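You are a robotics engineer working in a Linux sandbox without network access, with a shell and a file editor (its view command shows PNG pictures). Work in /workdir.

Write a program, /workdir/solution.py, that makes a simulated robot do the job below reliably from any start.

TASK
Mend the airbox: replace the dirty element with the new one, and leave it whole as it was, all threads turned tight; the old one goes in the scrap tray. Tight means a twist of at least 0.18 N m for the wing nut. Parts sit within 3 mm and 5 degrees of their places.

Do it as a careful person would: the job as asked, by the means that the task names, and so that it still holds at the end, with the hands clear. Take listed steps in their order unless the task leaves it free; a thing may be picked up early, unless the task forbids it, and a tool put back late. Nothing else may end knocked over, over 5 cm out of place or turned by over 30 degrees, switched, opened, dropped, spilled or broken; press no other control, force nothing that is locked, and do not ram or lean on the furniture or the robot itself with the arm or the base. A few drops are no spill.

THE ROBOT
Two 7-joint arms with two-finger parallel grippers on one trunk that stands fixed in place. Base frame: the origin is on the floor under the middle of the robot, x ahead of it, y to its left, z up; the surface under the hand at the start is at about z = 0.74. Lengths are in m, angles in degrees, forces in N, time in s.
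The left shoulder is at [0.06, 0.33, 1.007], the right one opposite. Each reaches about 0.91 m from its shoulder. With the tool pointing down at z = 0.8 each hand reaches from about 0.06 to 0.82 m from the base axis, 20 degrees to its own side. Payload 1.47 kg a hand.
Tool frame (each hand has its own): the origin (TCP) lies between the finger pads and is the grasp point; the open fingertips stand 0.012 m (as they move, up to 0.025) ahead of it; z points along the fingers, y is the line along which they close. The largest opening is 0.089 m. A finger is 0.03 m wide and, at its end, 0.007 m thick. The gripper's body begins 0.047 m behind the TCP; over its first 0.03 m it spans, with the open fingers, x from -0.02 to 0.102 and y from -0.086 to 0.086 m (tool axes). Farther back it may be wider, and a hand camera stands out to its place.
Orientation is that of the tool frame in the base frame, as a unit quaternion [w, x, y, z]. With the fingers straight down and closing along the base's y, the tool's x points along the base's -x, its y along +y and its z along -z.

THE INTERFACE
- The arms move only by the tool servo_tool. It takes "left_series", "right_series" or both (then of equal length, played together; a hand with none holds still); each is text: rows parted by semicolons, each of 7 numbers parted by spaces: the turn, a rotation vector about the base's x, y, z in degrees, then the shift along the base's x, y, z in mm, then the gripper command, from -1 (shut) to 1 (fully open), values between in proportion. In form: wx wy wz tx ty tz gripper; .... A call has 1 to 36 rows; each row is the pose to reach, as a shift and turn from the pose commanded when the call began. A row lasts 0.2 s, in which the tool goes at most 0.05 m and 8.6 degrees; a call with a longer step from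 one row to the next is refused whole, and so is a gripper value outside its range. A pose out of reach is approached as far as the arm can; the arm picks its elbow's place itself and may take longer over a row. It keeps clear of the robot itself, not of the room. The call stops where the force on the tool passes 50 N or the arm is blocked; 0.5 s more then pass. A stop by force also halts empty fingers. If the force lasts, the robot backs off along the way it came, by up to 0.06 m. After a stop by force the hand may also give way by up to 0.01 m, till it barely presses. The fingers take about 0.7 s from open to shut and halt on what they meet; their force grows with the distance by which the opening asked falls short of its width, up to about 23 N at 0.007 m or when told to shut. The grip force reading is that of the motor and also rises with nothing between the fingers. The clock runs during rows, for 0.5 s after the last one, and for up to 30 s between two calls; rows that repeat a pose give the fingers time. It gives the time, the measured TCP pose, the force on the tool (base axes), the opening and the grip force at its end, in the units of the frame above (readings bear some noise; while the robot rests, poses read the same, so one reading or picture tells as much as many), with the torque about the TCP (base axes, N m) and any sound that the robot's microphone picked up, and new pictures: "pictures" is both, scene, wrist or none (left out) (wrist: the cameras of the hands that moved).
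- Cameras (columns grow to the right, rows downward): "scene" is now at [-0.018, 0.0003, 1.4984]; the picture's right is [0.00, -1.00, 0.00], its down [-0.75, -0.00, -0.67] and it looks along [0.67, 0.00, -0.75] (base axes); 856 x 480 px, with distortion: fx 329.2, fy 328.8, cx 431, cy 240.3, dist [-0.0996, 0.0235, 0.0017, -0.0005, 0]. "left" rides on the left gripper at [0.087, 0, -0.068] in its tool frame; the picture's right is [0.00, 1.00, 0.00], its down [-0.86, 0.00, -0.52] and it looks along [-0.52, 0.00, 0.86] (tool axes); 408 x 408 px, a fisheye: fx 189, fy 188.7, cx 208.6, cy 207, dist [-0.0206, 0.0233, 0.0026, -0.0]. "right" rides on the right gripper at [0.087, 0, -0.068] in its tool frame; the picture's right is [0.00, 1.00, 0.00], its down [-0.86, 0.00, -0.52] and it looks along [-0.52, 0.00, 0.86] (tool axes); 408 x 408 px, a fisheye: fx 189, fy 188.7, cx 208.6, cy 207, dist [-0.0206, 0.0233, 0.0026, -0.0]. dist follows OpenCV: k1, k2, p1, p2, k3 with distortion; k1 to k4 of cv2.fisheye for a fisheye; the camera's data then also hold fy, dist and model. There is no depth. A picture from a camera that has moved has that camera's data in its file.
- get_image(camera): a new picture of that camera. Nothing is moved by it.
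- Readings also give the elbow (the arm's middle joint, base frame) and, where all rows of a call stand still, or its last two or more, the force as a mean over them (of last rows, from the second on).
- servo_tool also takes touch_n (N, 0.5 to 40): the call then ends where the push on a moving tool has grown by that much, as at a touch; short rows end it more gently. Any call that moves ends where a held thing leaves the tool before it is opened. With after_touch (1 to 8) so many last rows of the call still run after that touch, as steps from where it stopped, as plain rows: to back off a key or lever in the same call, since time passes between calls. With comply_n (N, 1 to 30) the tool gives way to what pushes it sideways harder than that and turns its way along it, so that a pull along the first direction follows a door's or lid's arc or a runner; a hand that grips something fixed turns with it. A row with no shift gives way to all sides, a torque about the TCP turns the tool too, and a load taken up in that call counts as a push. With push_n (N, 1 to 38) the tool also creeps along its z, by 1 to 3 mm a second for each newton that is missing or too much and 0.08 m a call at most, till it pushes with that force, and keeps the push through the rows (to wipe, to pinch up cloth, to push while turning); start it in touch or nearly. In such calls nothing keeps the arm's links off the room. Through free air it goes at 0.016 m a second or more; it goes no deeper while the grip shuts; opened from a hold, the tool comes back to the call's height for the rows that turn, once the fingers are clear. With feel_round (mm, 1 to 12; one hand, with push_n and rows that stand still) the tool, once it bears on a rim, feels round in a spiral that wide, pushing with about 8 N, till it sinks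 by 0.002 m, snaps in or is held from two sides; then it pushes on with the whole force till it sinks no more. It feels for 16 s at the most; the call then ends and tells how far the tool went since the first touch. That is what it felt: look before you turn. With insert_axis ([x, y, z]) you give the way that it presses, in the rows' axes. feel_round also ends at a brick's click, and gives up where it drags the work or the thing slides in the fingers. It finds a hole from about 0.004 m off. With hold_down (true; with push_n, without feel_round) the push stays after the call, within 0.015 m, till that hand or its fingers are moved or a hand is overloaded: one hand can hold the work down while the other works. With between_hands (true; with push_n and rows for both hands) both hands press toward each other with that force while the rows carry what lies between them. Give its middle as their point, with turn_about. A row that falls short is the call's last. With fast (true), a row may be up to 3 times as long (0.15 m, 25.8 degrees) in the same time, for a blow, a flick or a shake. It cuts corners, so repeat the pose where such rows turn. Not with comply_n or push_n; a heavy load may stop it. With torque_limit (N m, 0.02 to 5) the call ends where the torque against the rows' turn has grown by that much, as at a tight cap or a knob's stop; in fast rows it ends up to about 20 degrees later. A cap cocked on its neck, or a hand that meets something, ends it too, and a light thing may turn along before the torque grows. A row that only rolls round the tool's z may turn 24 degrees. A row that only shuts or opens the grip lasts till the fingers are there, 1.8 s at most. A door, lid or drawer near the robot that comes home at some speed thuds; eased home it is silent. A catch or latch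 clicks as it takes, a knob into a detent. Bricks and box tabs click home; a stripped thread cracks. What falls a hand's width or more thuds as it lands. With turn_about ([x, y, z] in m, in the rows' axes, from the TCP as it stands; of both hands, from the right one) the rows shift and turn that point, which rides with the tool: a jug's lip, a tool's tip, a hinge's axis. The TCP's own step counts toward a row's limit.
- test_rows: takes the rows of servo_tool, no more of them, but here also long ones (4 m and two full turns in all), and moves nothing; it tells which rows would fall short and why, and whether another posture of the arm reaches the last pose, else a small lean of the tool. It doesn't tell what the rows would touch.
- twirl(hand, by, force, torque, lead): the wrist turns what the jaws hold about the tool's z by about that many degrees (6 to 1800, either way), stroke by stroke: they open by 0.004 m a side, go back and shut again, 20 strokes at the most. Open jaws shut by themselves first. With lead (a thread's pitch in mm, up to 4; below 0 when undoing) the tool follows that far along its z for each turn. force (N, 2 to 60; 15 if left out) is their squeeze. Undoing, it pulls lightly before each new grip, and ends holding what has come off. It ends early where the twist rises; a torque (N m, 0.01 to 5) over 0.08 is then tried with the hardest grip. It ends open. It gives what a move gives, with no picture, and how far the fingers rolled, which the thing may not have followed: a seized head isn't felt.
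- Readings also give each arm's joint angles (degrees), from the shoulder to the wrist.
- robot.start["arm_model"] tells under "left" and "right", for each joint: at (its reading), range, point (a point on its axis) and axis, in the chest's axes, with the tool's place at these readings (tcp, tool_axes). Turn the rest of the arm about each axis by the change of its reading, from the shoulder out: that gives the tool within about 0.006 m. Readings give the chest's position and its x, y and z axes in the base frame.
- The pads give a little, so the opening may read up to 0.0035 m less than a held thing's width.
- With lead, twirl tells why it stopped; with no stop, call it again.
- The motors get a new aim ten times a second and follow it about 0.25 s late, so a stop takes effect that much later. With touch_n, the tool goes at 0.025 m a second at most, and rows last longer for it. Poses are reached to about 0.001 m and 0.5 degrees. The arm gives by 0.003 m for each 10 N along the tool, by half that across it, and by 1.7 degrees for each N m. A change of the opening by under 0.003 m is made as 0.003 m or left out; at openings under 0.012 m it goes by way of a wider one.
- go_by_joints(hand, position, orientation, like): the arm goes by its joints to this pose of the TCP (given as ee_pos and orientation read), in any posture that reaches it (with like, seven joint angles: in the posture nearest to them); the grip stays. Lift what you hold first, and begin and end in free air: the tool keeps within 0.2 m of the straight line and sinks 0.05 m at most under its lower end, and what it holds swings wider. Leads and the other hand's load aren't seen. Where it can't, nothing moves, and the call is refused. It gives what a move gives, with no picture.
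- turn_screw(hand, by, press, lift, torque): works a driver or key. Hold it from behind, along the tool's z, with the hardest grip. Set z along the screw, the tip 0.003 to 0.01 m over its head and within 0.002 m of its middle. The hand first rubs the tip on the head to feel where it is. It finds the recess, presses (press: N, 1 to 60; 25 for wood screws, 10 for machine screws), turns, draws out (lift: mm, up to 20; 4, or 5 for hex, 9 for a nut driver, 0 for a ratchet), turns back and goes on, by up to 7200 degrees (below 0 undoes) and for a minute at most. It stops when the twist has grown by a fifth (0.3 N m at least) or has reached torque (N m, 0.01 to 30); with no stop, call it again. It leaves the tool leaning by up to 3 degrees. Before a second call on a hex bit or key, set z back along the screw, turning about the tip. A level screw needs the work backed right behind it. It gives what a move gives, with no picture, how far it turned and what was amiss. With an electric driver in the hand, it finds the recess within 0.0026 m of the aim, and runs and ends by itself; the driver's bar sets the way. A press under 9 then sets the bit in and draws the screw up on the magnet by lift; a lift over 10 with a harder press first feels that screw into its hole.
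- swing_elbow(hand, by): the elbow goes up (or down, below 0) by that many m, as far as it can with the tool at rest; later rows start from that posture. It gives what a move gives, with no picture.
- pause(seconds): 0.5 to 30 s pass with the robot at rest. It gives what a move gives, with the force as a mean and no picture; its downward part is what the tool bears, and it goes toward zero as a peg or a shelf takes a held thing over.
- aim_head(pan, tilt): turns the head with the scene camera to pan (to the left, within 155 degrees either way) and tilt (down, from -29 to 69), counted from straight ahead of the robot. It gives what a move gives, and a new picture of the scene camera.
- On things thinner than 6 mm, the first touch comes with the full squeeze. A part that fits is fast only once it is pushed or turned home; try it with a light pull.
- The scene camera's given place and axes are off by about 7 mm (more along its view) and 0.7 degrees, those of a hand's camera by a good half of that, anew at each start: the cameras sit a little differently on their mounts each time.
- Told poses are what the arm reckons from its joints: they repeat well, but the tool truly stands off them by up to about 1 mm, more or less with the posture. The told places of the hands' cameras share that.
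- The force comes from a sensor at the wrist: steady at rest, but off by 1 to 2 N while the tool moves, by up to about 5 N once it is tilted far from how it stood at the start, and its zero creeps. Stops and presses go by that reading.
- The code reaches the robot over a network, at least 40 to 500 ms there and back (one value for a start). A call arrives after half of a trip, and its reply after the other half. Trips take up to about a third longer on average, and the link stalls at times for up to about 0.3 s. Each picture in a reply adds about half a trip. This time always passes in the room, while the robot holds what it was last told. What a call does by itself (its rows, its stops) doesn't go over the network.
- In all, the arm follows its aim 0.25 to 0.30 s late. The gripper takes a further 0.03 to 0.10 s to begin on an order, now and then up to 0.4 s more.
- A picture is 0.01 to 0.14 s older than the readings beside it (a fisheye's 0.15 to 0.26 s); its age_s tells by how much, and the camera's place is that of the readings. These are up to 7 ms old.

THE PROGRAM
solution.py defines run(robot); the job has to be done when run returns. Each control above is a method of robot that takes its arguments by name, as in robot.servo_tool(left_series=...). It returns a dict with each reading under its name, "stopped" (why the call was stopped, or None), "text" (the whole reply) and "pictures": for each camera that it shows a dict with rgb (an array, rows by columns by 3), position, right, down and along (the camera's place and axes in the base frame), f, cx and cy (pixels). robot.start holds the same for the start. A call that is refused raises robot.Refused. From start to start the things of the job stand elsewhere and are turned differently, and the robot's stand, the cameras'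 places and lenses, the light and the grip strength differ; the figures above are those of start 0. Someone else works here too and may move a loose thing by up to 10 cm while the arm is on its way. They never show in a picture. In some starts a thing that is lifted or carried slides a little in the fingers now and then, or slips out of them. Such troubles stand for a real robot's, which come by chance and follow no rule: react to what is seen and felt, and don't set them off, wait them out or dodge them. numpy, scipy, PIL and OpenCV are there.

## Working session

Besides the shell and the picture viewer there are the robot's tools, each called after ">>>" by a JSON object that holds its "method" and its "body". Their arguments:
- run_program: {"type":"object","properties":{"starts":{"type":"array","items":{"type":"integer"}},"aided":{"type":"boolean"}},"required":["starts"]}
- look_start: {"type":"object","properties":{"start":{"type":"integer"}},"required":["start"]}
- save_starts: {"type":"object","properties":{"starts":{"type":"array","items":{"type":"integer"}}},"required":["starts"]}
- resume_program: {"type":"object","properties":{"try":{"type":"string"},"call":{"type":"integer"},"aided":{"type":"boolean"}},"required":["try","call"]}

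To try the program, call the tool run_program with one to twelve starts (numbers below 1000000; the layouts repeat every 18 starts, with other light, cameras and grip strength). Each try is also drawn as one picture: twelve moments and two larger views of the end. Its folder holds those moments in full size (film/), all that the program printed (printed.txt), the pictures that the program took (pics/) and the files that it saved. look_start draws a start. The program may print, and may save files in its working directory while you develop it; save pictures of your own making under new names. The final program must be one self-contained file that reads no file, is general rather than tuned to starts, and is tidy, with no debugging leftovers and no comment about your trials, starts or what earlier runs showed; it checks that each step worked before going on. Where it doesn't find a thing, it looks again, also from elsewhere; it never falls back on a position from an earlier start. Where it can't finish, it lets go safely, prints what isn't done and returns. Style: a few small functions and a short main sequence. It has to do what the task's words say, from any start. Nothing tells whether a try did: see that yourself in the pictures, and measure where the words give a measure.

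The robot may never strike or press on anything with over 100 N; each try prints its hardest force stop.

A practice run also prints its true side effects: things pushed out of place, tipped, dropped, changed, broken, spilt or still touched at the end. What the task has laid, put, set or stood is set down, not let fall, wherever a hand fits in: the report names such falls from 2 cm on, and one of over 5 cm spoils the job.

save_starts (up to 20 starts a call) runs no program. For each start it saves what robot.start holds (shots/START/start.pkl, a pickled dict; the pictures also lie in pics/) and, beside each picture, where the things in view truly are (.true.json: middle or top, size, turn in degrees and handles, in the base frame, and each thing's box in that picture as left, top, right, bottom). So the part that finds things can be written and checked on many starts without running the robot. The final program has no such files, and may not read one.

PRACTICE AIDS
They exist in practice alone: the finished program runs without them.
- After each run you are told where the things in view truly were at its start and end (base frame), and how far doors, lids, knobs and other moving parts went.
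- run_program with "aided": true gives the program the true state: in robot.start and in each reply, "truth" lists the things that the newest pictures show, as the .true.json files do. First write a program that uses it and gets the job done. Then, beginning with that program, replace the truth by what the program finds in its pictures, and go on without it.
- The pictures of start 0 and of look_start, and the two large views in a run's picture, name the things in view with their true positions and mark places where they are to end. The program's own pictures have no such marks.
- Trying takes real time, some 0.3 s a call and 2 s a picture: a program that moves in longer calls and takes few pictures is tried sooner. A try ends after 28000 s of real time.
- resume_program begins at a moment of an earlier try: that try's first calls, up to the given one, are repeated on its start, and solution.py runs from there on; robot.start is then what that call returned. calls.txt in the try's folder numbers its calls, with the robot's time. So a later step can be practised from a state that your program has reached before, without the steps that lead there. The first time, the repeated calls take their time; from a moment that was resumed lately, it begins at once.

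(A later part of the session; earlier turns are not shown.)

View /workdir/dev/all0.png

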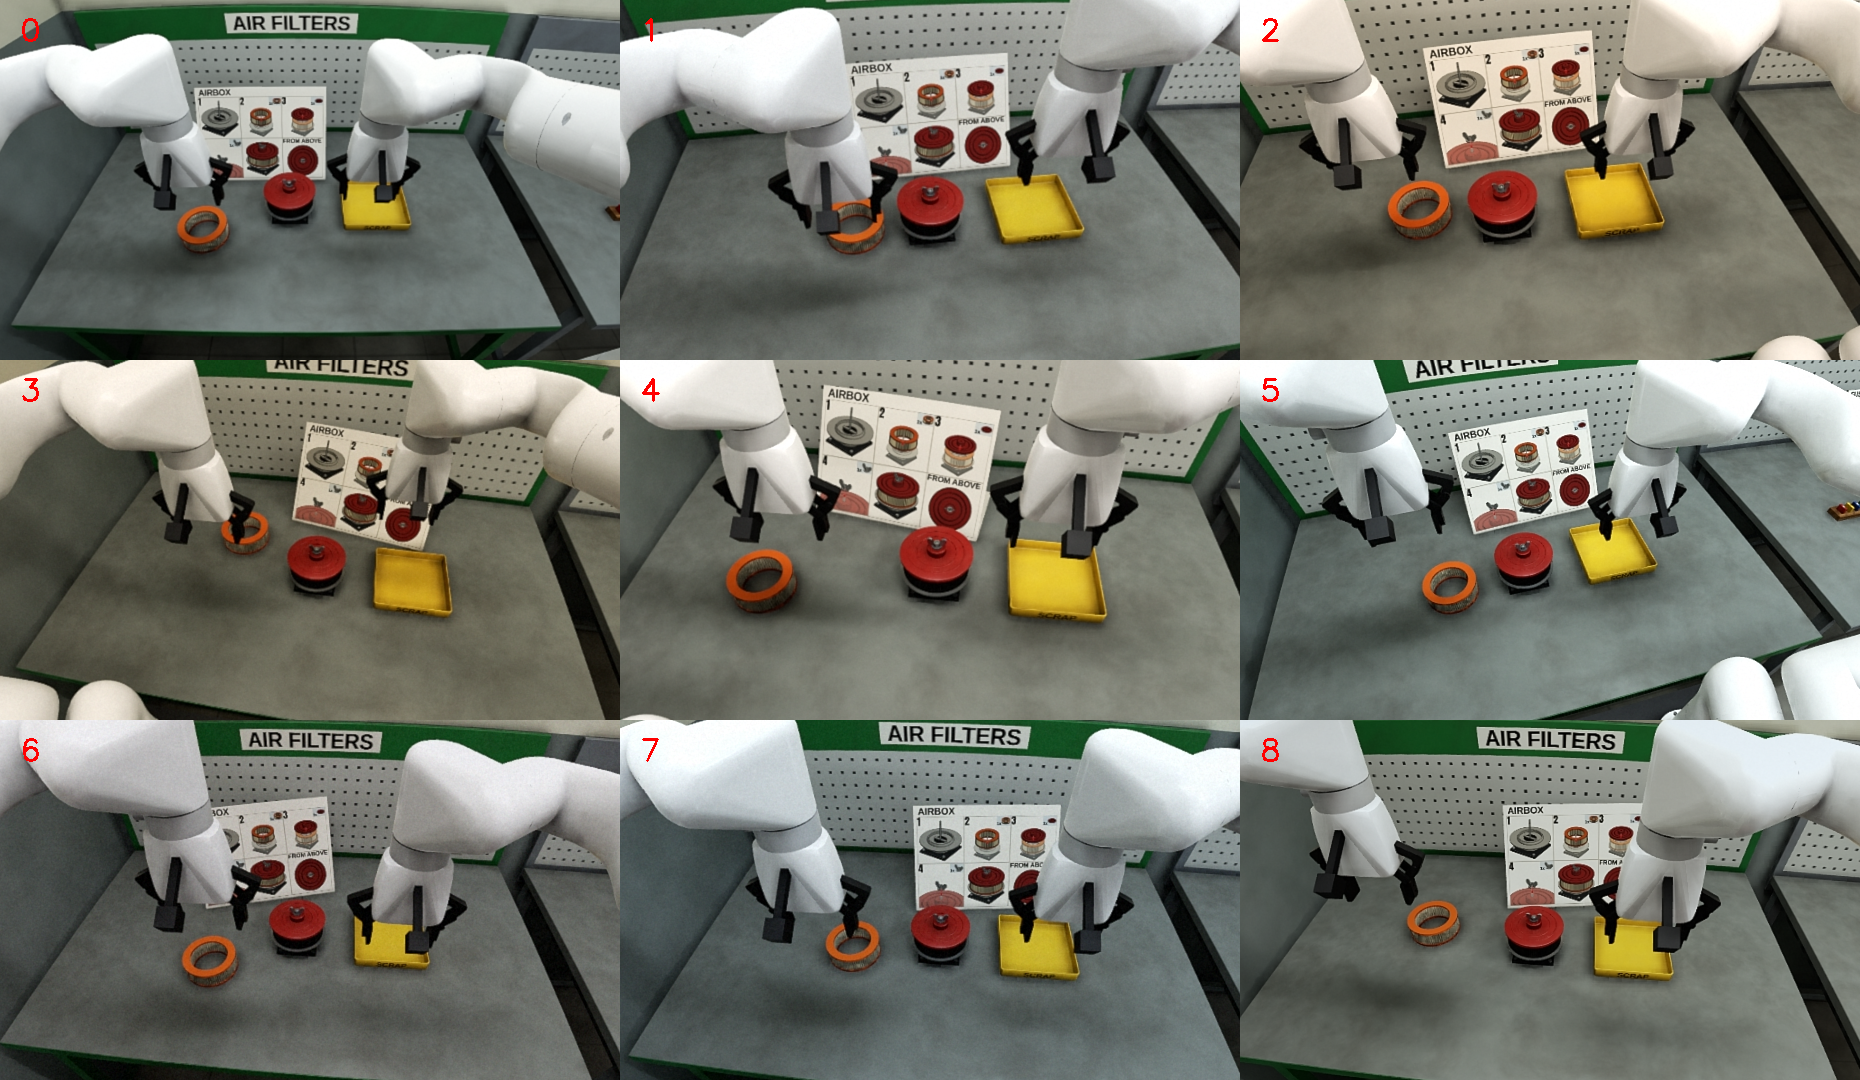

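View /workdir/dev/all1.png

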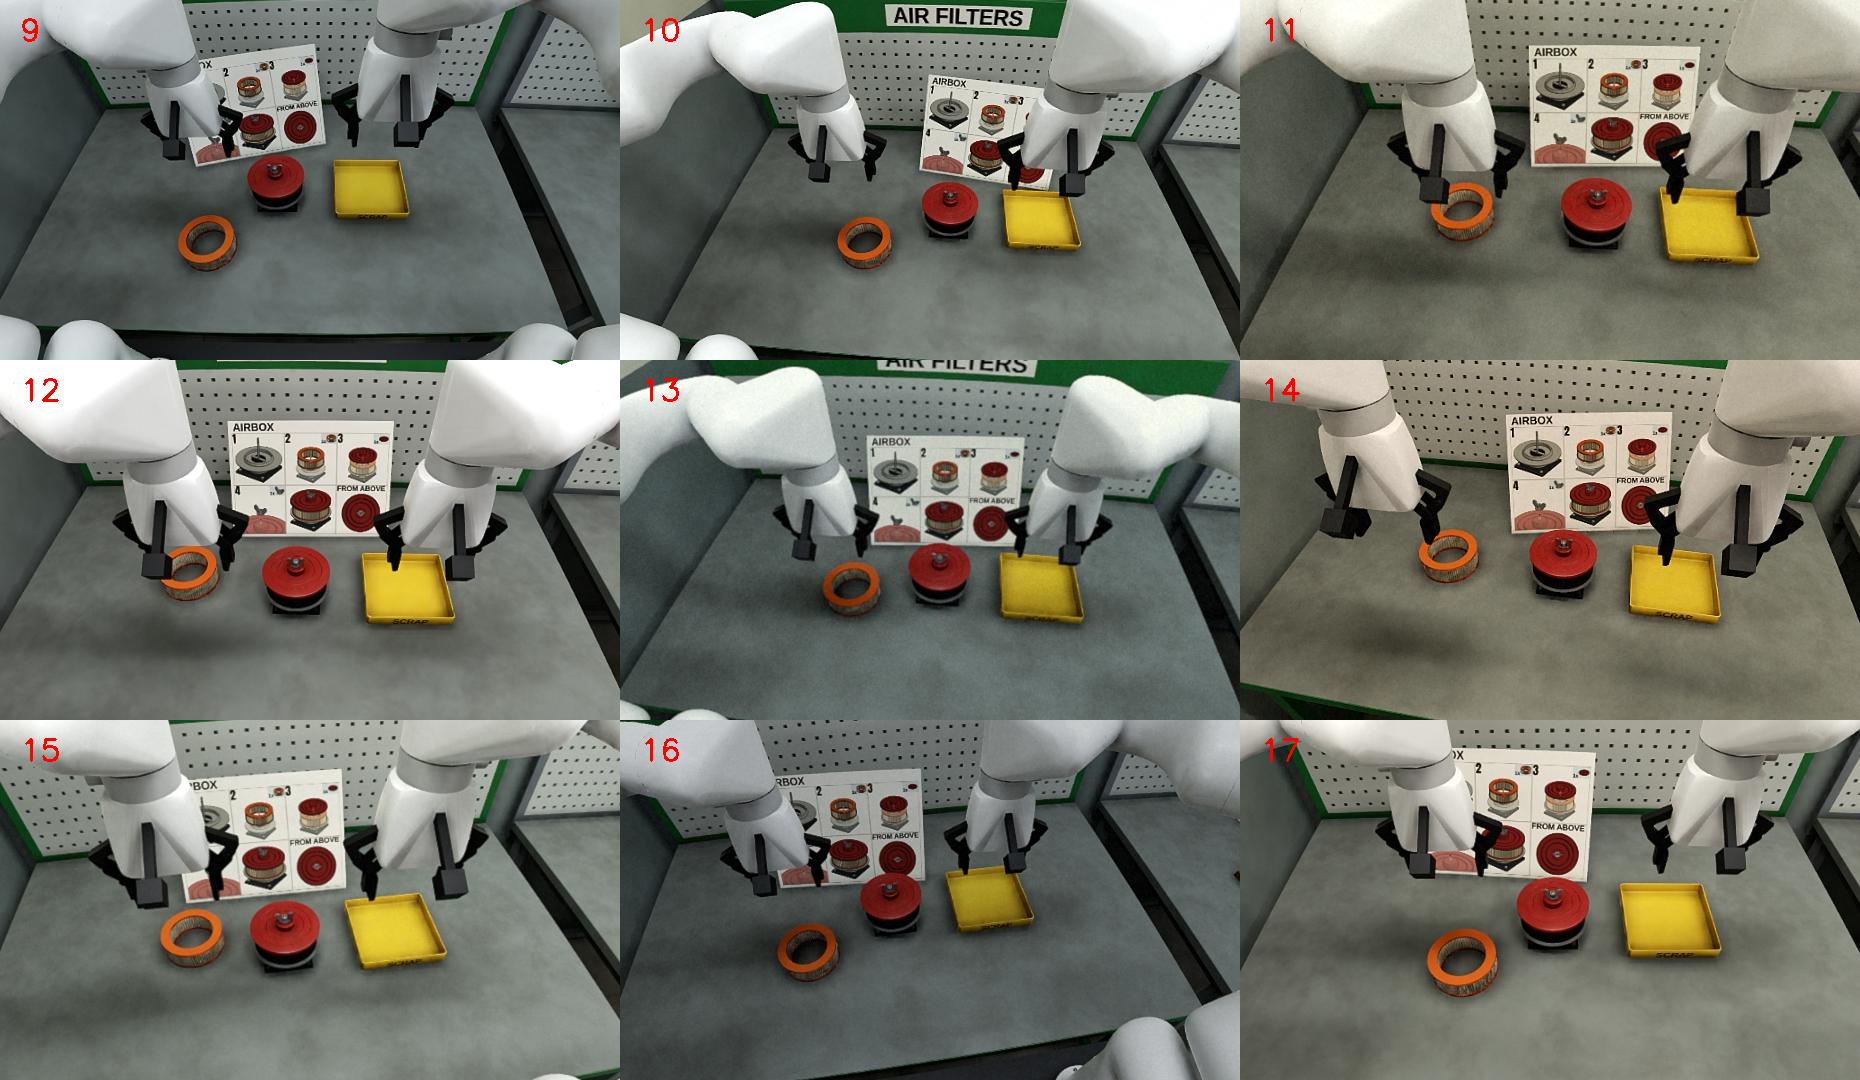

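View /workdir/dev/z.png

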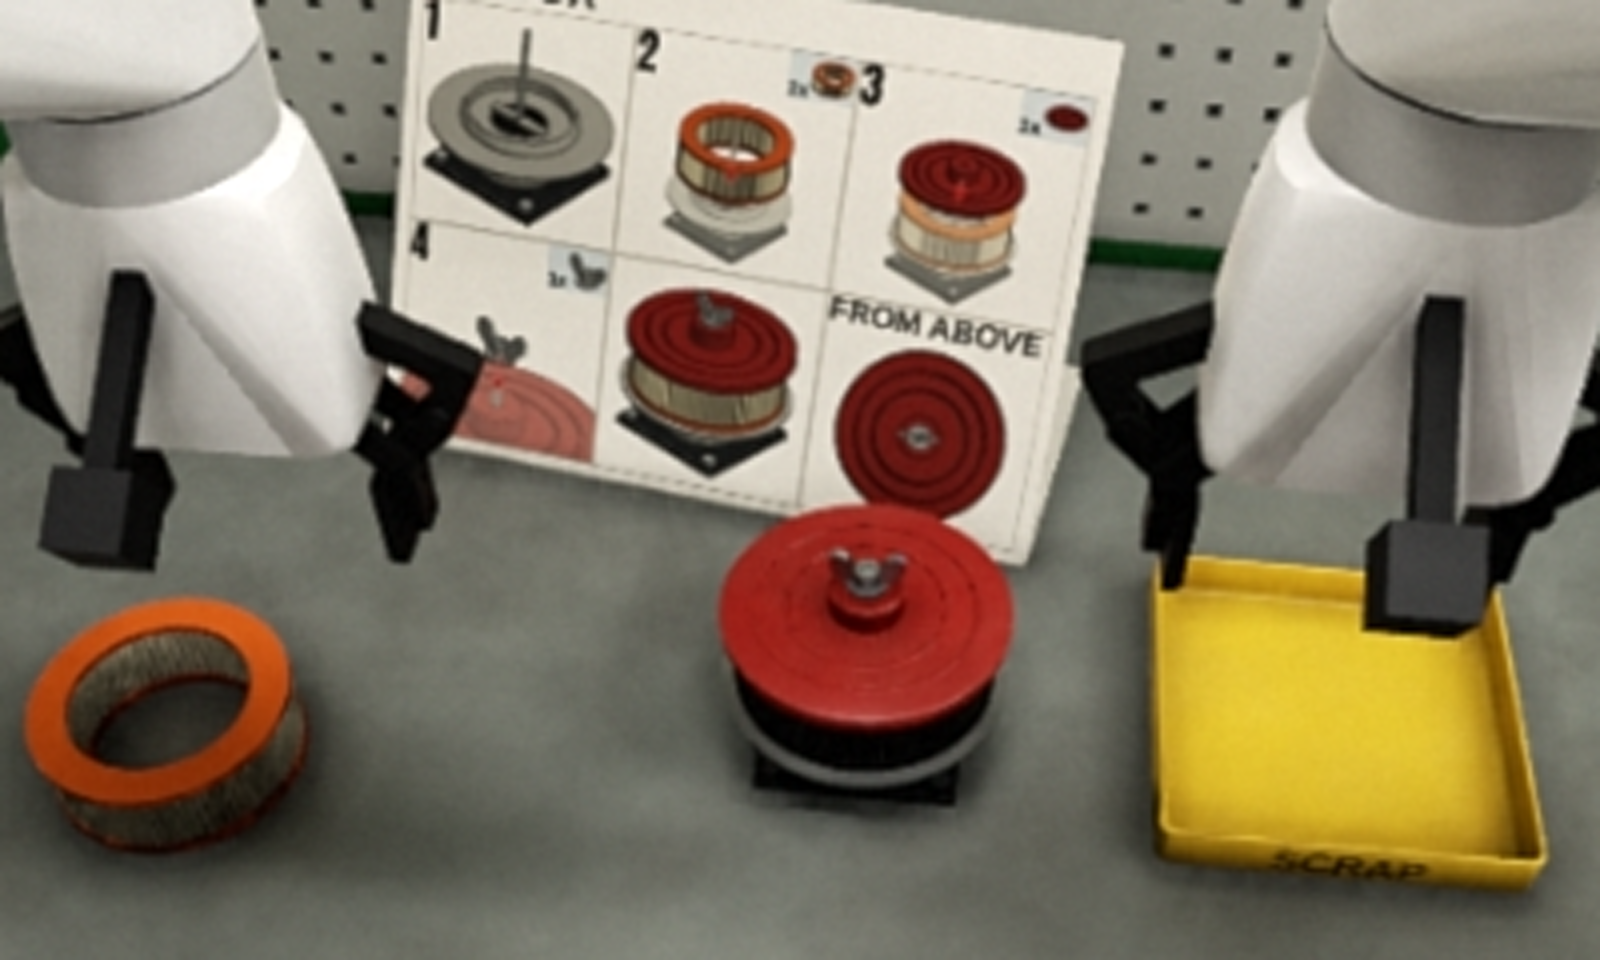

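```bash
cd /workdir; cat > dev/lib0.py <<'E'
import numpy as np, cv2, pickle
from scipy.spatial.transform import Rotation as Rot
DOWN = Rot.from_quat([0,1,0,0])
def down(yaw, pitch=0):
    return Rot.from_euler('z', yaw, degrees=True)*Rot.from_euler('y', pitch, degrees=True)*DOWN
class Rig:
    def __init__(s, robot):
        s.robot=robot; s.last=robot.start; s.grip={h:(1.0 if s.last[h+'_opening']>0.085 else -1.0) for h in ('left','right')}; s.n=0
    def pos(s,h): return np.array(s.last[h+'_ee_pos'])
    def rot(s,h):
        w,x,y,z=s.last[h+'_orientation']; return Rot.from_quat([x,y,z,w])
    def take(s,r,tag=''):
        s.last=r
        return r
    def show(s,h,tag=''):
        r=s.last
        print(tag,h,'t',r['clock'],'p',r[h+'_ee_pos'],'rot',np.round((s.rot(h)*DOWN.inv()).as_rotvec(degrees=True),1),'F',r[h+'_ft_force'],'T',r[h+'_torque'],'open',r[h+'_opening'],'g',r[h+'_grip_force'],'J',r[h+'_joint angles'],'stop',r['stopped'])
    def move(s,h,p=None,R=None,grip=None,step=0.04,hold=0,**kw):
        p0=s.pos(h); R0=s.rot(h)
        d=np.zeros(3) if p is None else np.array(p)-p0
        w=np.zeros(3) if R is None else (R*R0.inv()).as_rotvec(degrees=True)
        if grip is not None: s.grip[h]=grip
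        n=int(max(1,np.ceil(np.linalg.norm(d)/step),np.ceil(np.linalg.norm(w)/8)))
        rows=[np.r_[w*k/n,d*1000*k/n,s.grip[h]] for k in range(1,n+1)]
        rows+=[rows[-1]]*hold
        txt=';'.join(' '.join('%.3f'%v for v in r) for r in rows)
        return s.take(s.robot.servo_tool(**{h+'_series':txt},**kw))
    def snap(s,cam,name):
        r=s.robot.get_image(camera=cam)
        pic=r['pictures'][cam]
        d=dict(pic); d['truth']=r.get('truth')
        if cam!='scene': d['tcp']=s.pos(cam); d['quat']=s.rot(cam).as_quat(); d['opening']=s.last[cam+'_opening']
        pickle.dump(d,open(name+'.pkl','wb'))
        return r
def thing(r,name):
    t=r['truth']
    t=t['things'] if isinstance(t,dict) else t
    return [x for x in t if x['name']==name][0]
E
cat > dev/t1.py <<'E'
def run(robot):
    g=Rig(robot)
    print(robot.start['truth'])
    c=np.array(thing(robot.start,'airbox lid')['centre'])
    g.move('right',[0.35,-0.40,1.05],down(0)); g.show('right')
    g.move('left',[c[0],c[1],1.0],down(0)); g.show('left')
    r=g.snap('left','a0'); print(r.keys()); print(r['text']); print(r.get('truth'))
    g.move('left',[c[0]+0.05,c[1],0.93],down(0)); g.show('left'); g.snap('left','a1')
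    g.move('left',[c[0],c[1],0.90],down(0)); g.show('left'); g.snap('left','a2')
    g.move('left',[c[0],c[1],0.90],down(0),grip=-1,hold=4); g.show('left'); g.snap('left','a3')
    g.move('left',[c[0]-0.1,c[1],0.92],down(0),grip=1); g.show('left'); g.snap('left','a4')
    g.move('left',[c[0]-0.13,c[1],0.84],down(0,-30)); g.show('left'); g.snap('left','a5')
    g.move('left',[c[0]-0.1,c[1],0.95],down(0,-30)); g.show('left'); g.snap('left','a6')
    g.move('left',[c[0]+0.07,c[1],0.95],down(0,-30)); g.show('left'); g.snap('left','a7')
    g.move('left',[c[0],c[1],0.92],down(0)); g.show('left')
    g.move('left',[c[0],c[1],0.90],down(-90)); g.show('left'); g.snap('left','a8')
    g.snap('scene','s0')
E
cat dev/lib0.py dev/t1.py > solution.py
```

```text
(no output)
```

>>> {"method": "run_program", "body": {"starts": [4], "aided": true}}

```text
start 4: the program ran to its end; ended at 25 s after 21 calls; force stops 0; side effects: none; picture: runs/002_start4/film.png
truly, at the start (base frame, m): new element middle [0.512, 0.423, 0.764], turned -97.0 degrees; airbox lid middle [0.575, 0.05, 0.839], turned -90.0 degrees; wing nut middle [0.575, 0.05, 0.861], turned -90.0 degrees; dirty element middle [0.575, 0.05, 0.808], turned -90.0 degrees; scrap tray top [0.595, -0.21, 0.744], turned -90.0 degrees; scrap tray middle [0.595, -0.21, 0.755], turned -90.0 degrees
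truly, at the end (base frame, m): new element middle [0.512, 0.423, 0.764], turned -97.0 degrees; airbox lid middle [0.575, 0.05, 0.839], turned -90.0 degrees; wing nut middle [0.575, 0.05, 0.861], turned -90.0 degrees; dirty element middle [0.575, 0.05, 0.808], turned -90.0 degrees; scrap tray top [0.595, -0.21, 0.744], turned -90.0 degrees; leaflet middle [0.831, 0.155, 0.873], turned -100.0 degrees; scrap tray middle [0.595, -0.21, 0.755], turned -90.0 degrees
], 'size': [0.14, 0.14, 0.048], 'yaw': -97.0, 'tilt': 0, 'foot_top_z': [0.74, 0.788]}, {'name': 'airbox lid', 'centre': [0.575, 0.05, 0.839], 'size': [0.152, 0.152, 0.024], 'yaw': -90.0, 'tilt': 0, 'foot_top_z': [0.827, 0.851]}, {'name': 'wing nut', 'centre': [0.575, 0.05, 0.861], 'size': [0.038, 0.022, 0.021], 'yaw': -90.0, 'tilt': 0, 'foot_top_z': [0.851, 0.872]}, {'name': 'dirty element', 'centre': [0.575, 0.05, 0.808], 'size': [0.14, 0.14, 0.048], 'yaw': -90.0, 'tilt': 0, 'foot_top_z': [0.784, 0.832]}, {'name': 'scrap tray', 'top': [0.595, -0.21, 0.744], 'size': [0.188, 0.188], 'yaw': -90.0}, {'name': 'leaflet', 'centre': [0.831, 0.155, 0.873], 'size': [0.42, 0.193, 0.265], 'yaw': -100.0, 'tilt': 0, 'foot_top_z': [0.74, 1.005]}, {'name': 'scrap tray', 'centre': [0.595, -0.21, 0.755], 'size': [0.2, 0.2, 0.03], 'yaw': -90.0, 'tilt': 0, 'foot_top_z': [0.74, 0.77]}]
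 left t 6.7 p [0.626, 0.0504, 0.9303] rot [-0.2  0.2  0. ] F [-0.1, 0.5, 0.3] T [-0.08, -0.03, 0.0] open 0.089 g 0.1 J [55.1, 41.5, -44.1, 74.8, 28.7, 75.0, -169.1] stop None
 left t 8.4 p [0.5731, 0.0498, 0.8994] rot [-0.3  0.  -0.1] F [-0.2, 0.7, -0.2] T [-0.1, -0.02, 0.01] open 0.089 g 0.1 J [65.7, 33.8, -46.9, 93.5, 27.0, 64.5, -168.3] stop None
 left t 10.7 p [0.576, 0.0502, 0.9004] rot [ 0.3 -0.3  0.2] F [0.4, 0.7, 0.2] T [-0.1, 0.06, 0.0] open 0.0 g 22.6 J [65.5, 34.2, -46.9, 92.8, 26.6, 64.7, -167.7] stop None
 left t 12.6 p [0.4741, 0.0493, 0.9201] rot [-0.1  0.1 -0.2] F [-0.3, -0.2, -0.2] T [0.02, -0.04, 0.0] open 0.089 g 0.0 J [85.1, 14.2, -54.5, 114.3, 13.7, 58.2, -156.1] stop None
 left t 14.7 p [0.4459, 0.0503, 0.8401] rot [ -0.3 -30.    0.2] F [-0.3, 0.4, 0.0] T [-0.06, -0.06, -0.03] open 0.089 g 0.2 J [112.3, 15.0, -73.9, 144.5, -31.2, 9.5, -108.0] stop None
 left t 16.7 p [0.4744, 0.0506, 0.9494] rot [  0.3 -29.8   0.1] F [0.2, 1.0, -0.8] T [-0.11, -0.03, -0.08] open 0.089 g 0.1 J [156.7, 12.4, -119.3, 136.1, -17.0, 27.5, -127.3] stop None
 left t 19.1 p [0.6461, 0.0501, 0.95] rot [  0.1 -30.1  -0.1] F [0.0, 0.2, -0.3] T [-0.01, -0.03, -0.01] open 0.089 g 0.1 J [162.6, -30.8, -124.8, 101.4, -59.3, 45.9, -114.1] stop None
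 left t 21.4 p [0.5745, 0.0497, 0.9203] rot [-0.2  0.2  0. ] F [0.3, 0.3, -0.1] T [-0.03, 0.05, 0.0] open 0.089 g 0.0 J [163.2, -39.9, -118.8, 90.3, -36.0, 71.6, -129.6] stop None
 left t 24.3 p [0.5741, 0.051, 0.9059] rot [ -0.2  -0.4 -62.9] F [-0.1, 0.7, 0.3] T [-0.11, -0.01, 0.0] open 0.089 g 0.0 J [160.3, -92.2, -65.9, 88.4, -93.2, 113.6, -175.3] stop None
```

```bash
cd /workdir; ls -R runs/002_start4 | head -80; cat runs/002_start4/calls.txt | cut -c1-200; cut -c1-300 runs/002_start4/printed.txt | head -40
```

```text
runs/002_start4:
a0.pkl
a1.pkl
a2.pkl
a3.pkl
a4.pkl
a5.pkl
a6.pkl
a7.pkl
a8.pkl
calls.txt
film
film.png
pics
printed.txt
s0.pkl
solution.py

runs/002_start4/film:
00_0s.png
01_5s.png
02_5s.png
03_11s.png
04_11s.png
05_17s.png
06_17s.png
07_24s.png
08_24s.png
09_25s.png
10_25s.png
11_25s.png

runs/002_start4/pics:
000_left.json
000_left.png
000_right.json
000_right.png
000_scene.json
000_scene.png
003_left.json
003_left.png
006_left.json
006_left.png
008_left.json
008_left.png
011_left.json
011_left.png
013_left.json
013_left.png
015_left.json
015_left.png
018_left.json
018_left.png
020_left.json
020_left.png
024_left.json
024_left.png
025_scene.json
025_scene.png
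1 2.5 s servo_tool
2 4.8 s servo_tool
3 5.0 s get_image
4 6.7 s servo_tool
5 7.0 s get_image
6 8.4 s servo_tool
7 8.7 s get_image
8 10.7 s servo_tool
9 11.0 s get_image
10 12.6 s servo_tool
11 12.9 s get_image
12 14.7 s servo_tool
13 15.0 s get_image
14 16.7 s servo_tool
15 16.9 s get_image
16 19.1 s servo_tool
17 19.4 s get_image
18 21.4 s servo_tool
19 24.3 s servo_tool
20 24.6 s get_image
21 25.1 s get_image
[{'name': 'new element', 'centre': [0.512, 0.423, 0.764], 'size': [0.14, 0.14, 0.048], 'yaw': -97.0, 'tilt': 0, 'foot_top_z': [0.74, 0.788]}, {'name': 'airbox lid', 'centre': [0.575, 0.05, 0.839], 'size': [0.152, 0.152, 0.024], 'yaw': -90.0, 'tilt': 0, 'foot_top_z': [0.827, 0.851]}, {'name': 'wing n
 right t 2.5 p [0.3496, -0.4003, 1.0494] rot [ 0.2  0.  -0.1] F [0.3, 0.1, 0.1] T [0.0, 0.04, -0.01] open 0.089 g 0.1 J [39.9, -48.0, -35.9, 133.5, -25.7, 88.6, -165.2] stop None
 left t 4.8 p [0.5751, 0.05, 1.0] rot [ 0.2  0.  -0.1] F [0.1, 0.3, 0.1] T [-0.05, 0.0, 0.0] open 0.089 g 0.1 J [63.5, 29.4, -47.3, 81.5, 21.4, 78.6, -164.4] stop None
dict_keys(['stopped', 'text', 'taken', 'truth', 'pictures'])
taken
[{'name': 'new element', 'centre': [0.512, 0.423, 0.764], 'size': [0.14, 0.14, 0.048], 'yaw': -97.0, 'tilt': 0, 'foot_top_z': [0.74, 0.788]}, {'name': 'airbox lid', 'centre': [0.575, 0.05, 0.839], 'size': [0.152, 0.152, 0.024], 'yaw': -90.0, 'tilt': 0, 'foot_top_z': [0.827, 0.851]}, {'name': 'wing n
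 left t 6.7 p [0.626, 0.0504, 0.9303] rot [-0.2  0.2  0. ] F [-0.1, 0.5, 0.3] T [-0.08, -0.03, 0.0] open 0.089 g 0.1 J [55.1, 41.5, -44.1, 74.8, 28.7, 75.0, -169.1] stop None
 left t 8.4 p [0.5731, 0.0498, 0.8994] rot [-0.3  0.  -0.1] F [-0.2, 0.7, -0.2] T [-0.1, -0.02, 0.01] open 0.089 g 0.1 J [65.7, 33.8, -46.9, 93.5, 27.0, 64.5, -168.3] stop None
 left t 10.7 p [0.576, 0.0502, 0.9004] rot [ 0.3 -0.3  0.2] F [0.4, 0.7, 0.2] T [-0.1, 0.06, 0.0] open 0.0 g 22.6 J [65.5, 34.2, -46.9, 92.8, 26.6, 64.7, -167.7] stop None
 left t 12.6 p [0.4741, 0.0493, 0.9201] rot [-0.1  0.1 -0.2] F [-0.3, -0.2, -0.2] T [0.02, -0.04, 0.0] open 0.089 g 0.0 J [85.1, 14.2, -54.5, 114.3, 13.7, 58.2, -156.1] stop None
 left t 14.7 p [0.4459, 0.0503, 0.8401] rot [ -0.3 -30.    0.2] F [-0.3, 0.4, 0.0] T [-0.06, -0.06, -0.03] open 0.089 g 0.2 J [112.3, 15.0, -73.9, 144.5, -31.2, 9.5, -108.0] stop None
 left t 16.7 p [0.4744, 0.0506, 0.9494] rot [  0.3 -29.8   0.1] F [0.2, 1.0, -0.8] T [-0.11, -0.03, -0.08] open 0.089 g 0.1 J [156.7, 12.4, -119.3, 136.1, -17.0, 27.5, -127.3] stop None
 left t 19.1 p [0.6461, 0.0501, 0.95] rot [  0.1 -30.1  -0.1] F [0.0, 0.2, -0.3] T [-0.01, -0.03, -0.01] open 0.089 g 0.1 J [162.6, -30.8, -124.8, 101.4, -59.3, 45.9, -114.1] stop None
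 left t 21.4 p [0.5745, 0.0497, 0.9203] rot [-0.2  0.2  0. ] F [0.3, 0.3, -0.1] T [-0.03, 0.05, 0.0] open 0.089 g 0.0 J [163.2, -39.9, -118.8, 90.3, -36.0, 71.6, -129.6] stop None
 left t 24.3 p [0.5741, 0.051, 0.9059] rot [ -0.2  -0.4 -62.9] F [-0.1, 0.7, 0.3] T [-0.11, -0.01, 0.0] open 0.089 g 0.0 J [160.3, -92.2, -65.9, 88.4, -93.2, 113.6, -175.3] stop None
```

View /workdir/runs/002_start4/film.png

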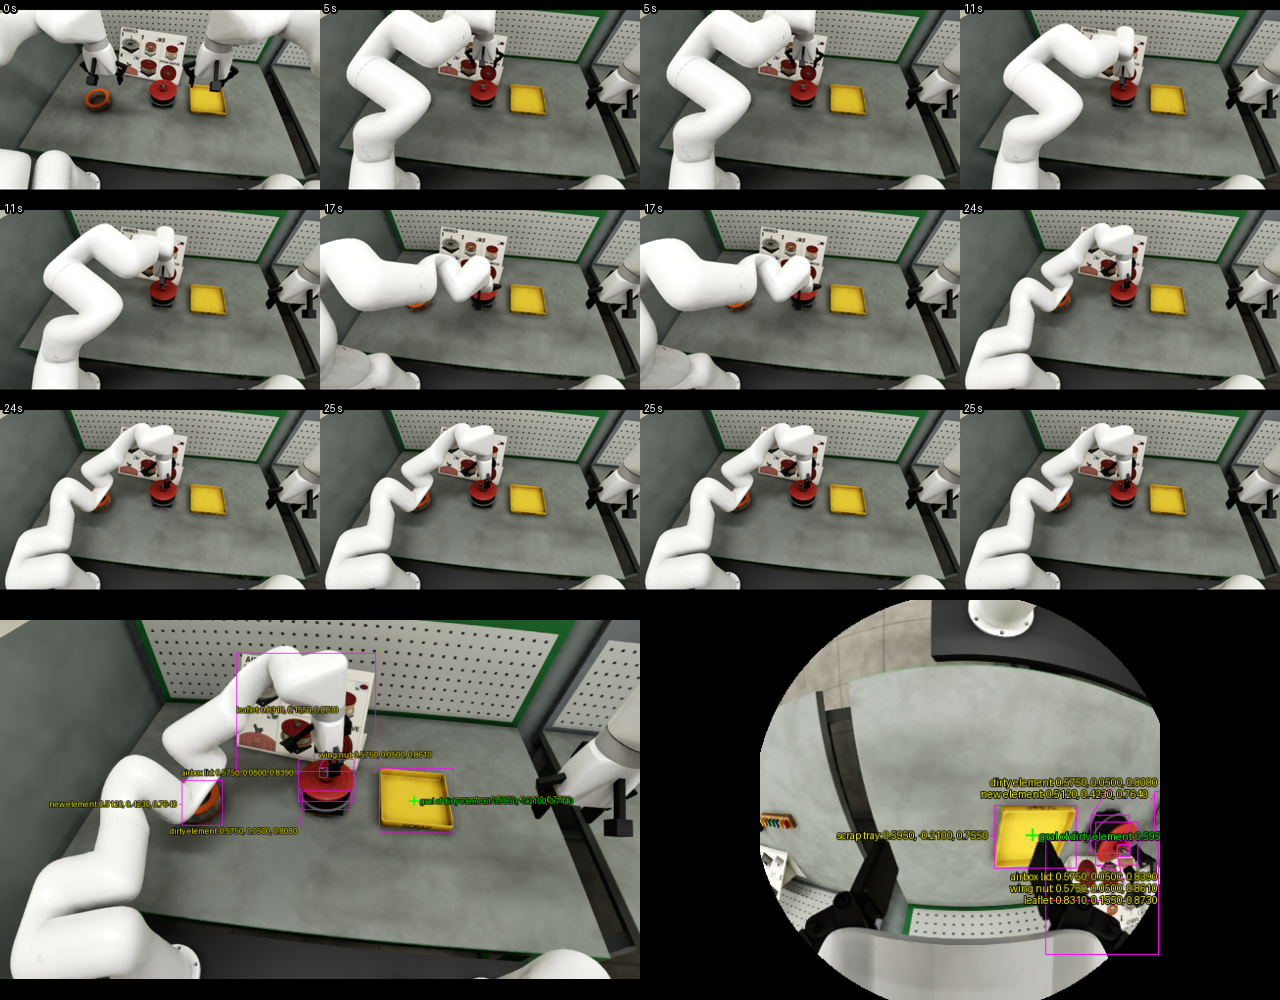

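```bash
cd /workdir; cat > dev/mont.py <<'E'
import sys,pickle,cv2,numpy as np
def load(f):
    if f.endswith('.pkl'): return pickle.load(open(f,'rb'))['rgb'][:,:,::-1].copy()
    return cv2.imread(f)
def mont(files,out,cols=3,scale=1.5,crop=None):
    ims=[]
    for f in files:
        im=load(f) if isinstance(f,str) else f
        if crop: im=im[crop[1]:crop[3],crop[0]:crop[2]]
        im=cv2.resize(im,None,fx=scale,fy=scale,interpolation=cv2.INTER_CUBIC)
        if isinstance(f,str): cv2.putText(im,f.split('/')[-1],(5,15),0,0.5,(0,255,255),1)
        ims.append(im)
    H=max(i.shape[0] for i in ims);W=max(i.shape[1] for i in ims)
    ims=[np.pad(i,((0,H-i.shape[0]),(0,W-i.shape[1]),(0,0))) for i in ims]
    while len(ims)%cols: ims.append(np.zeros_like(ims[0]))
    cv2.imwrite(out,np.vstack([np.hstack(ims[i:i+cols]) for i in range(0,len(ims),cols)]))
if __name__=='__main__':
    crop=None; a=sys.argv
    if ',' in a[3]: crop=list(map(int,a[3].split(','))); fs=a[4:]
    else: fs=a[3:]
    mont(fs,'dev/m.png',int(a[1]),float(a[2]),crop)
E
python3 dev/mont.py 3 1.4 runs/002_start4/a?.pkl
```

```text
(no output)
```

View /workdir/dev/m.png

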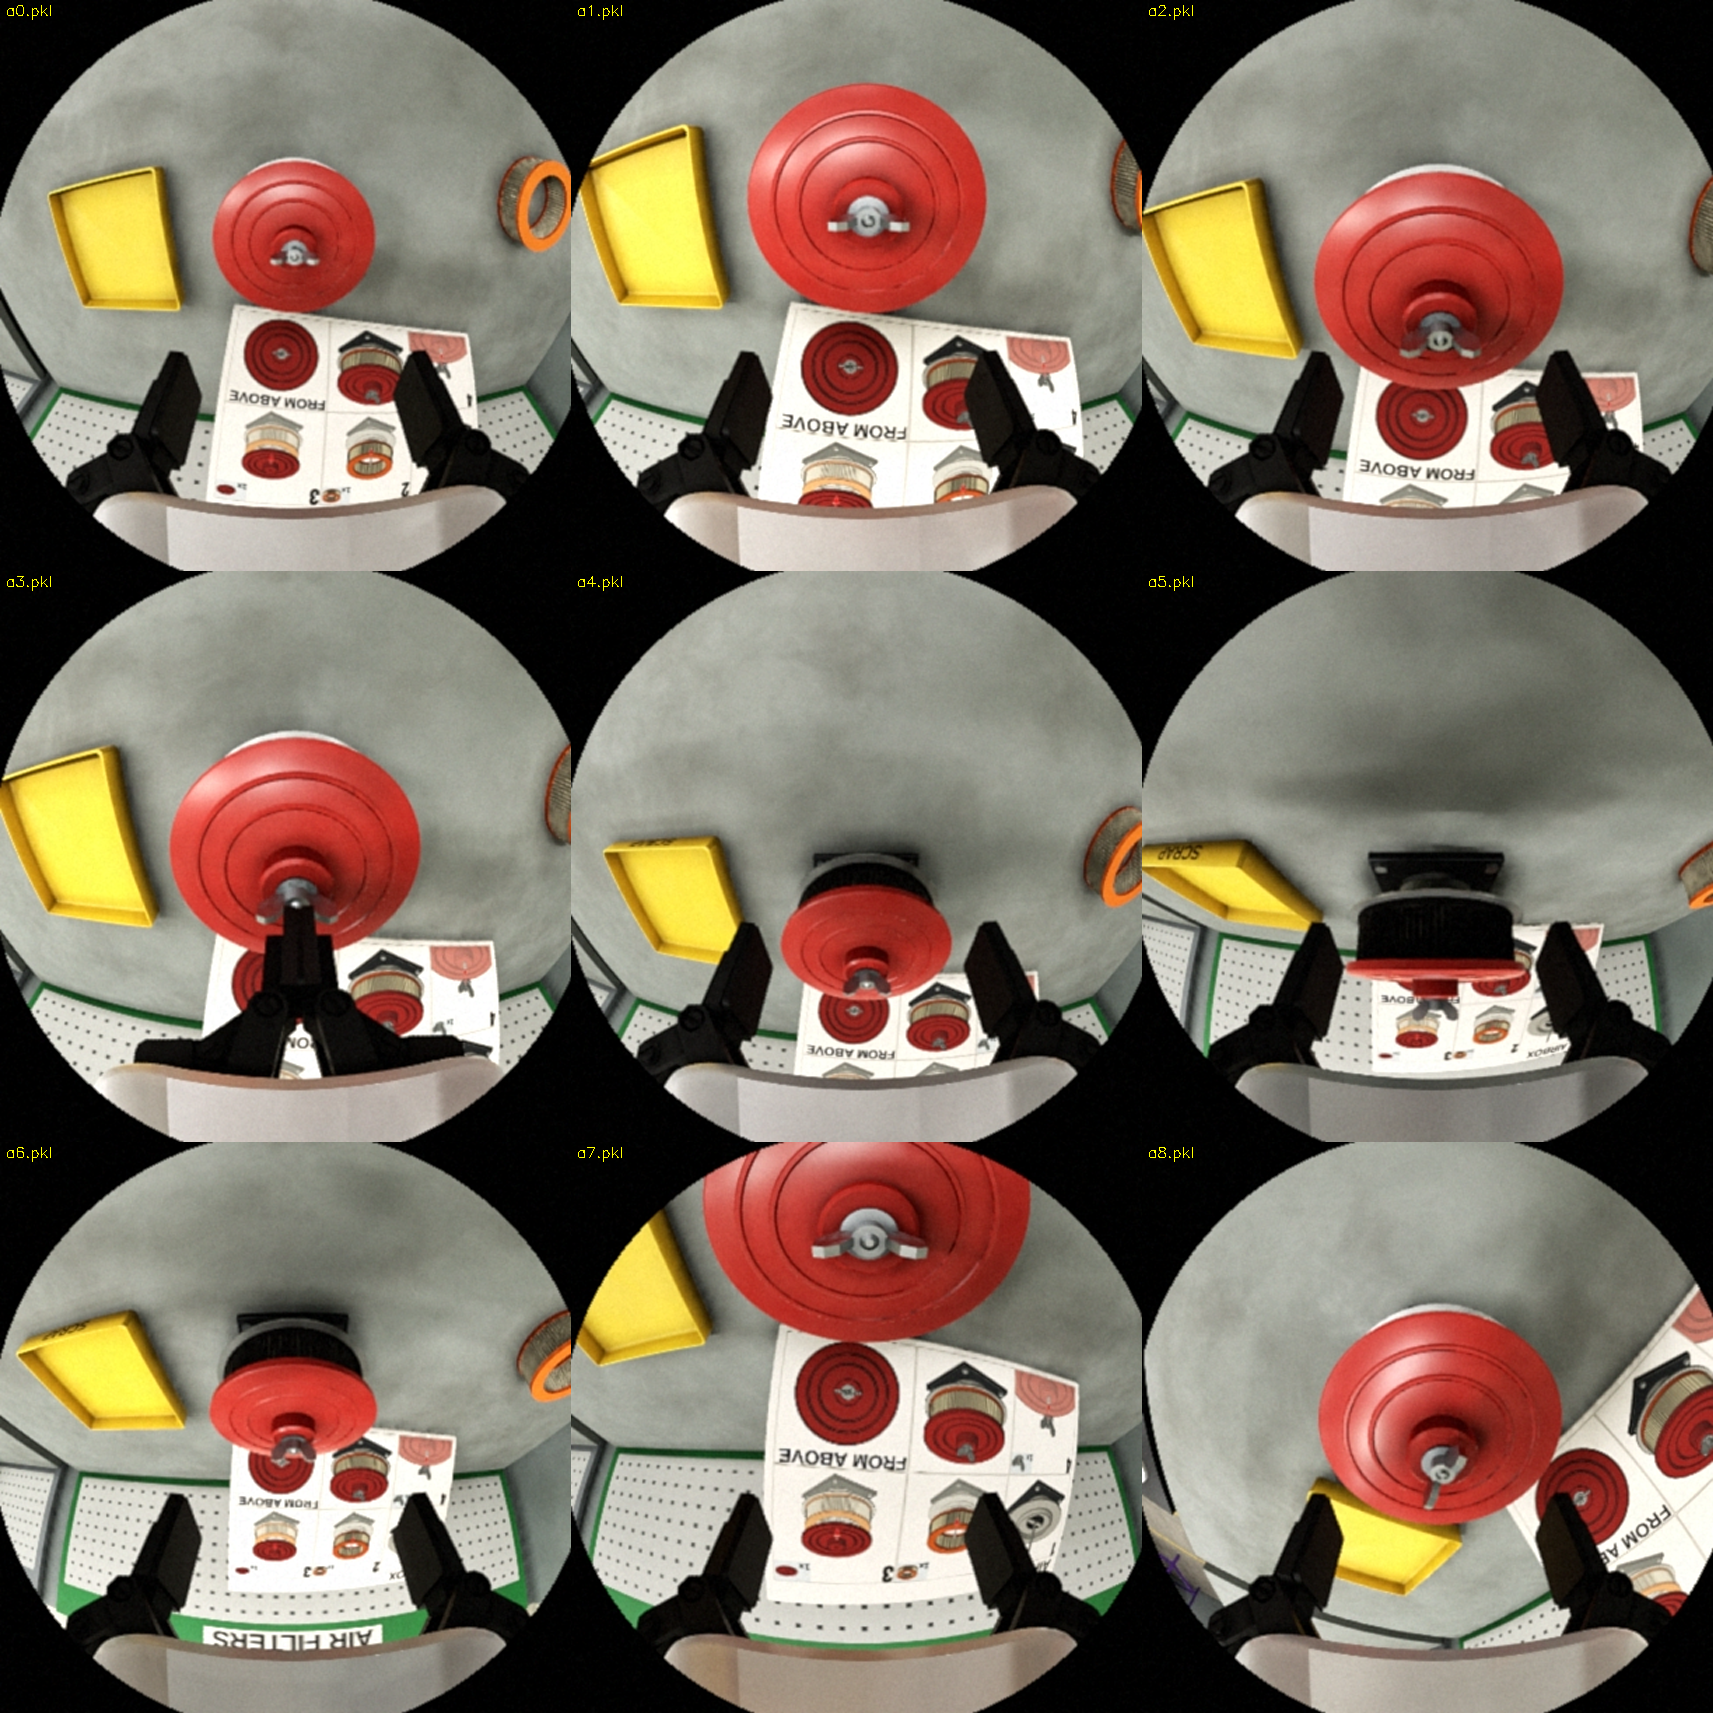

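```bash
cd /workdir; cat > dev/geo.py <<'E'
import numpy as np, cv2, pickle
def project(pic, P):
    P=np.asarray(P,float)
    q=(P-pic['position'])@np.array([pic['right'],pic['down'],pic['along']]).T
    k=pic['dist']
    if pic['model']=='fisheye':
        r=np.hypot(q[...,0],q[...,1])+1e-12; t=np.arctan2(r,q[...,2])
        s=t*(1+k[0]*t**2+k[1]*t**4+k[2]*t**6+k[3]*t**8)/r
        x,y=q[...,0]*s,q[...,1]*s
    else:
        a,b=q[...,0]/q[...,2],q[...,1]/q[...,2]; r2=a*a+b*b
        s=1+k[0]*r2+k[1]*r2**2+k[4]*r2**3
        x=a*s+2*k[2]*a*b+k[3]*(r2+2*a*a); y=b*s+k[2]*(r2+2*b*b)+2*k[3]*a*b
    return np.stack([pic['cx']+pic['f']*x,pic['cy']+pic['fy']*y],-1)
def plane(pic,o,u,v,half,res,grid=0.01):
    t=np.arange(-half,half+res/2,res)
    P=np.array(o)+t[None,:,None]*np.array(u)+t[:,None,None]*np.array(v)
    m=project(pic,P).astype(np.float32)
    im=cv2.remap(pic['rgb'],m[...,0],m[...,1],cv2.INTER_CUBIC)[:,:,::-1].copy()
    if grid:
        n=int(half/grid)
        for i in range(-n,n+1):
            for j in range(-n,n+1):
                cv2.circle(im,(int(round((half+i*grid)/res)),int(round((half+j*grid)/res))),2 if i or j else 4,(0,255,0),-1)
    return im
def L(f): return pickle.load(open(f,'rb'))
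E
cd dev; python3 - <<'E'
from geo import *
from mont import mont
R='../runs/002_start4/'
ims=[plane(L(R+'a7.pkl'),[.575,.05,.866],[0,-1,0],[-1,0,0],.035,.00012),
plane(L(R+'a1.pkl'),[.575,.05,.866],[0,-1,0],[-1,0,0],.035,.00012),
plane(L(R+'a5.pkl'),[.575,.05,.85],[0,-1,0],[0,0,-1],.035,.00012),
plane(L(R+'a6.pkl'),[.575,.05,.85],[0,-1,0],[0,0,-1],.035,.00012),
plane(L(R+'a2.pkl'),[.575,.05,.85],[0,-1,0],[0,0,-1],.035,.00012),
plane(L(R+'a5.pkl'),[.575,.05,.80],[0,-1,0],[0,0,-1],.1,.00035)]
mont(ims,'m.png',3,1)
E
```

```text
(no output)
```

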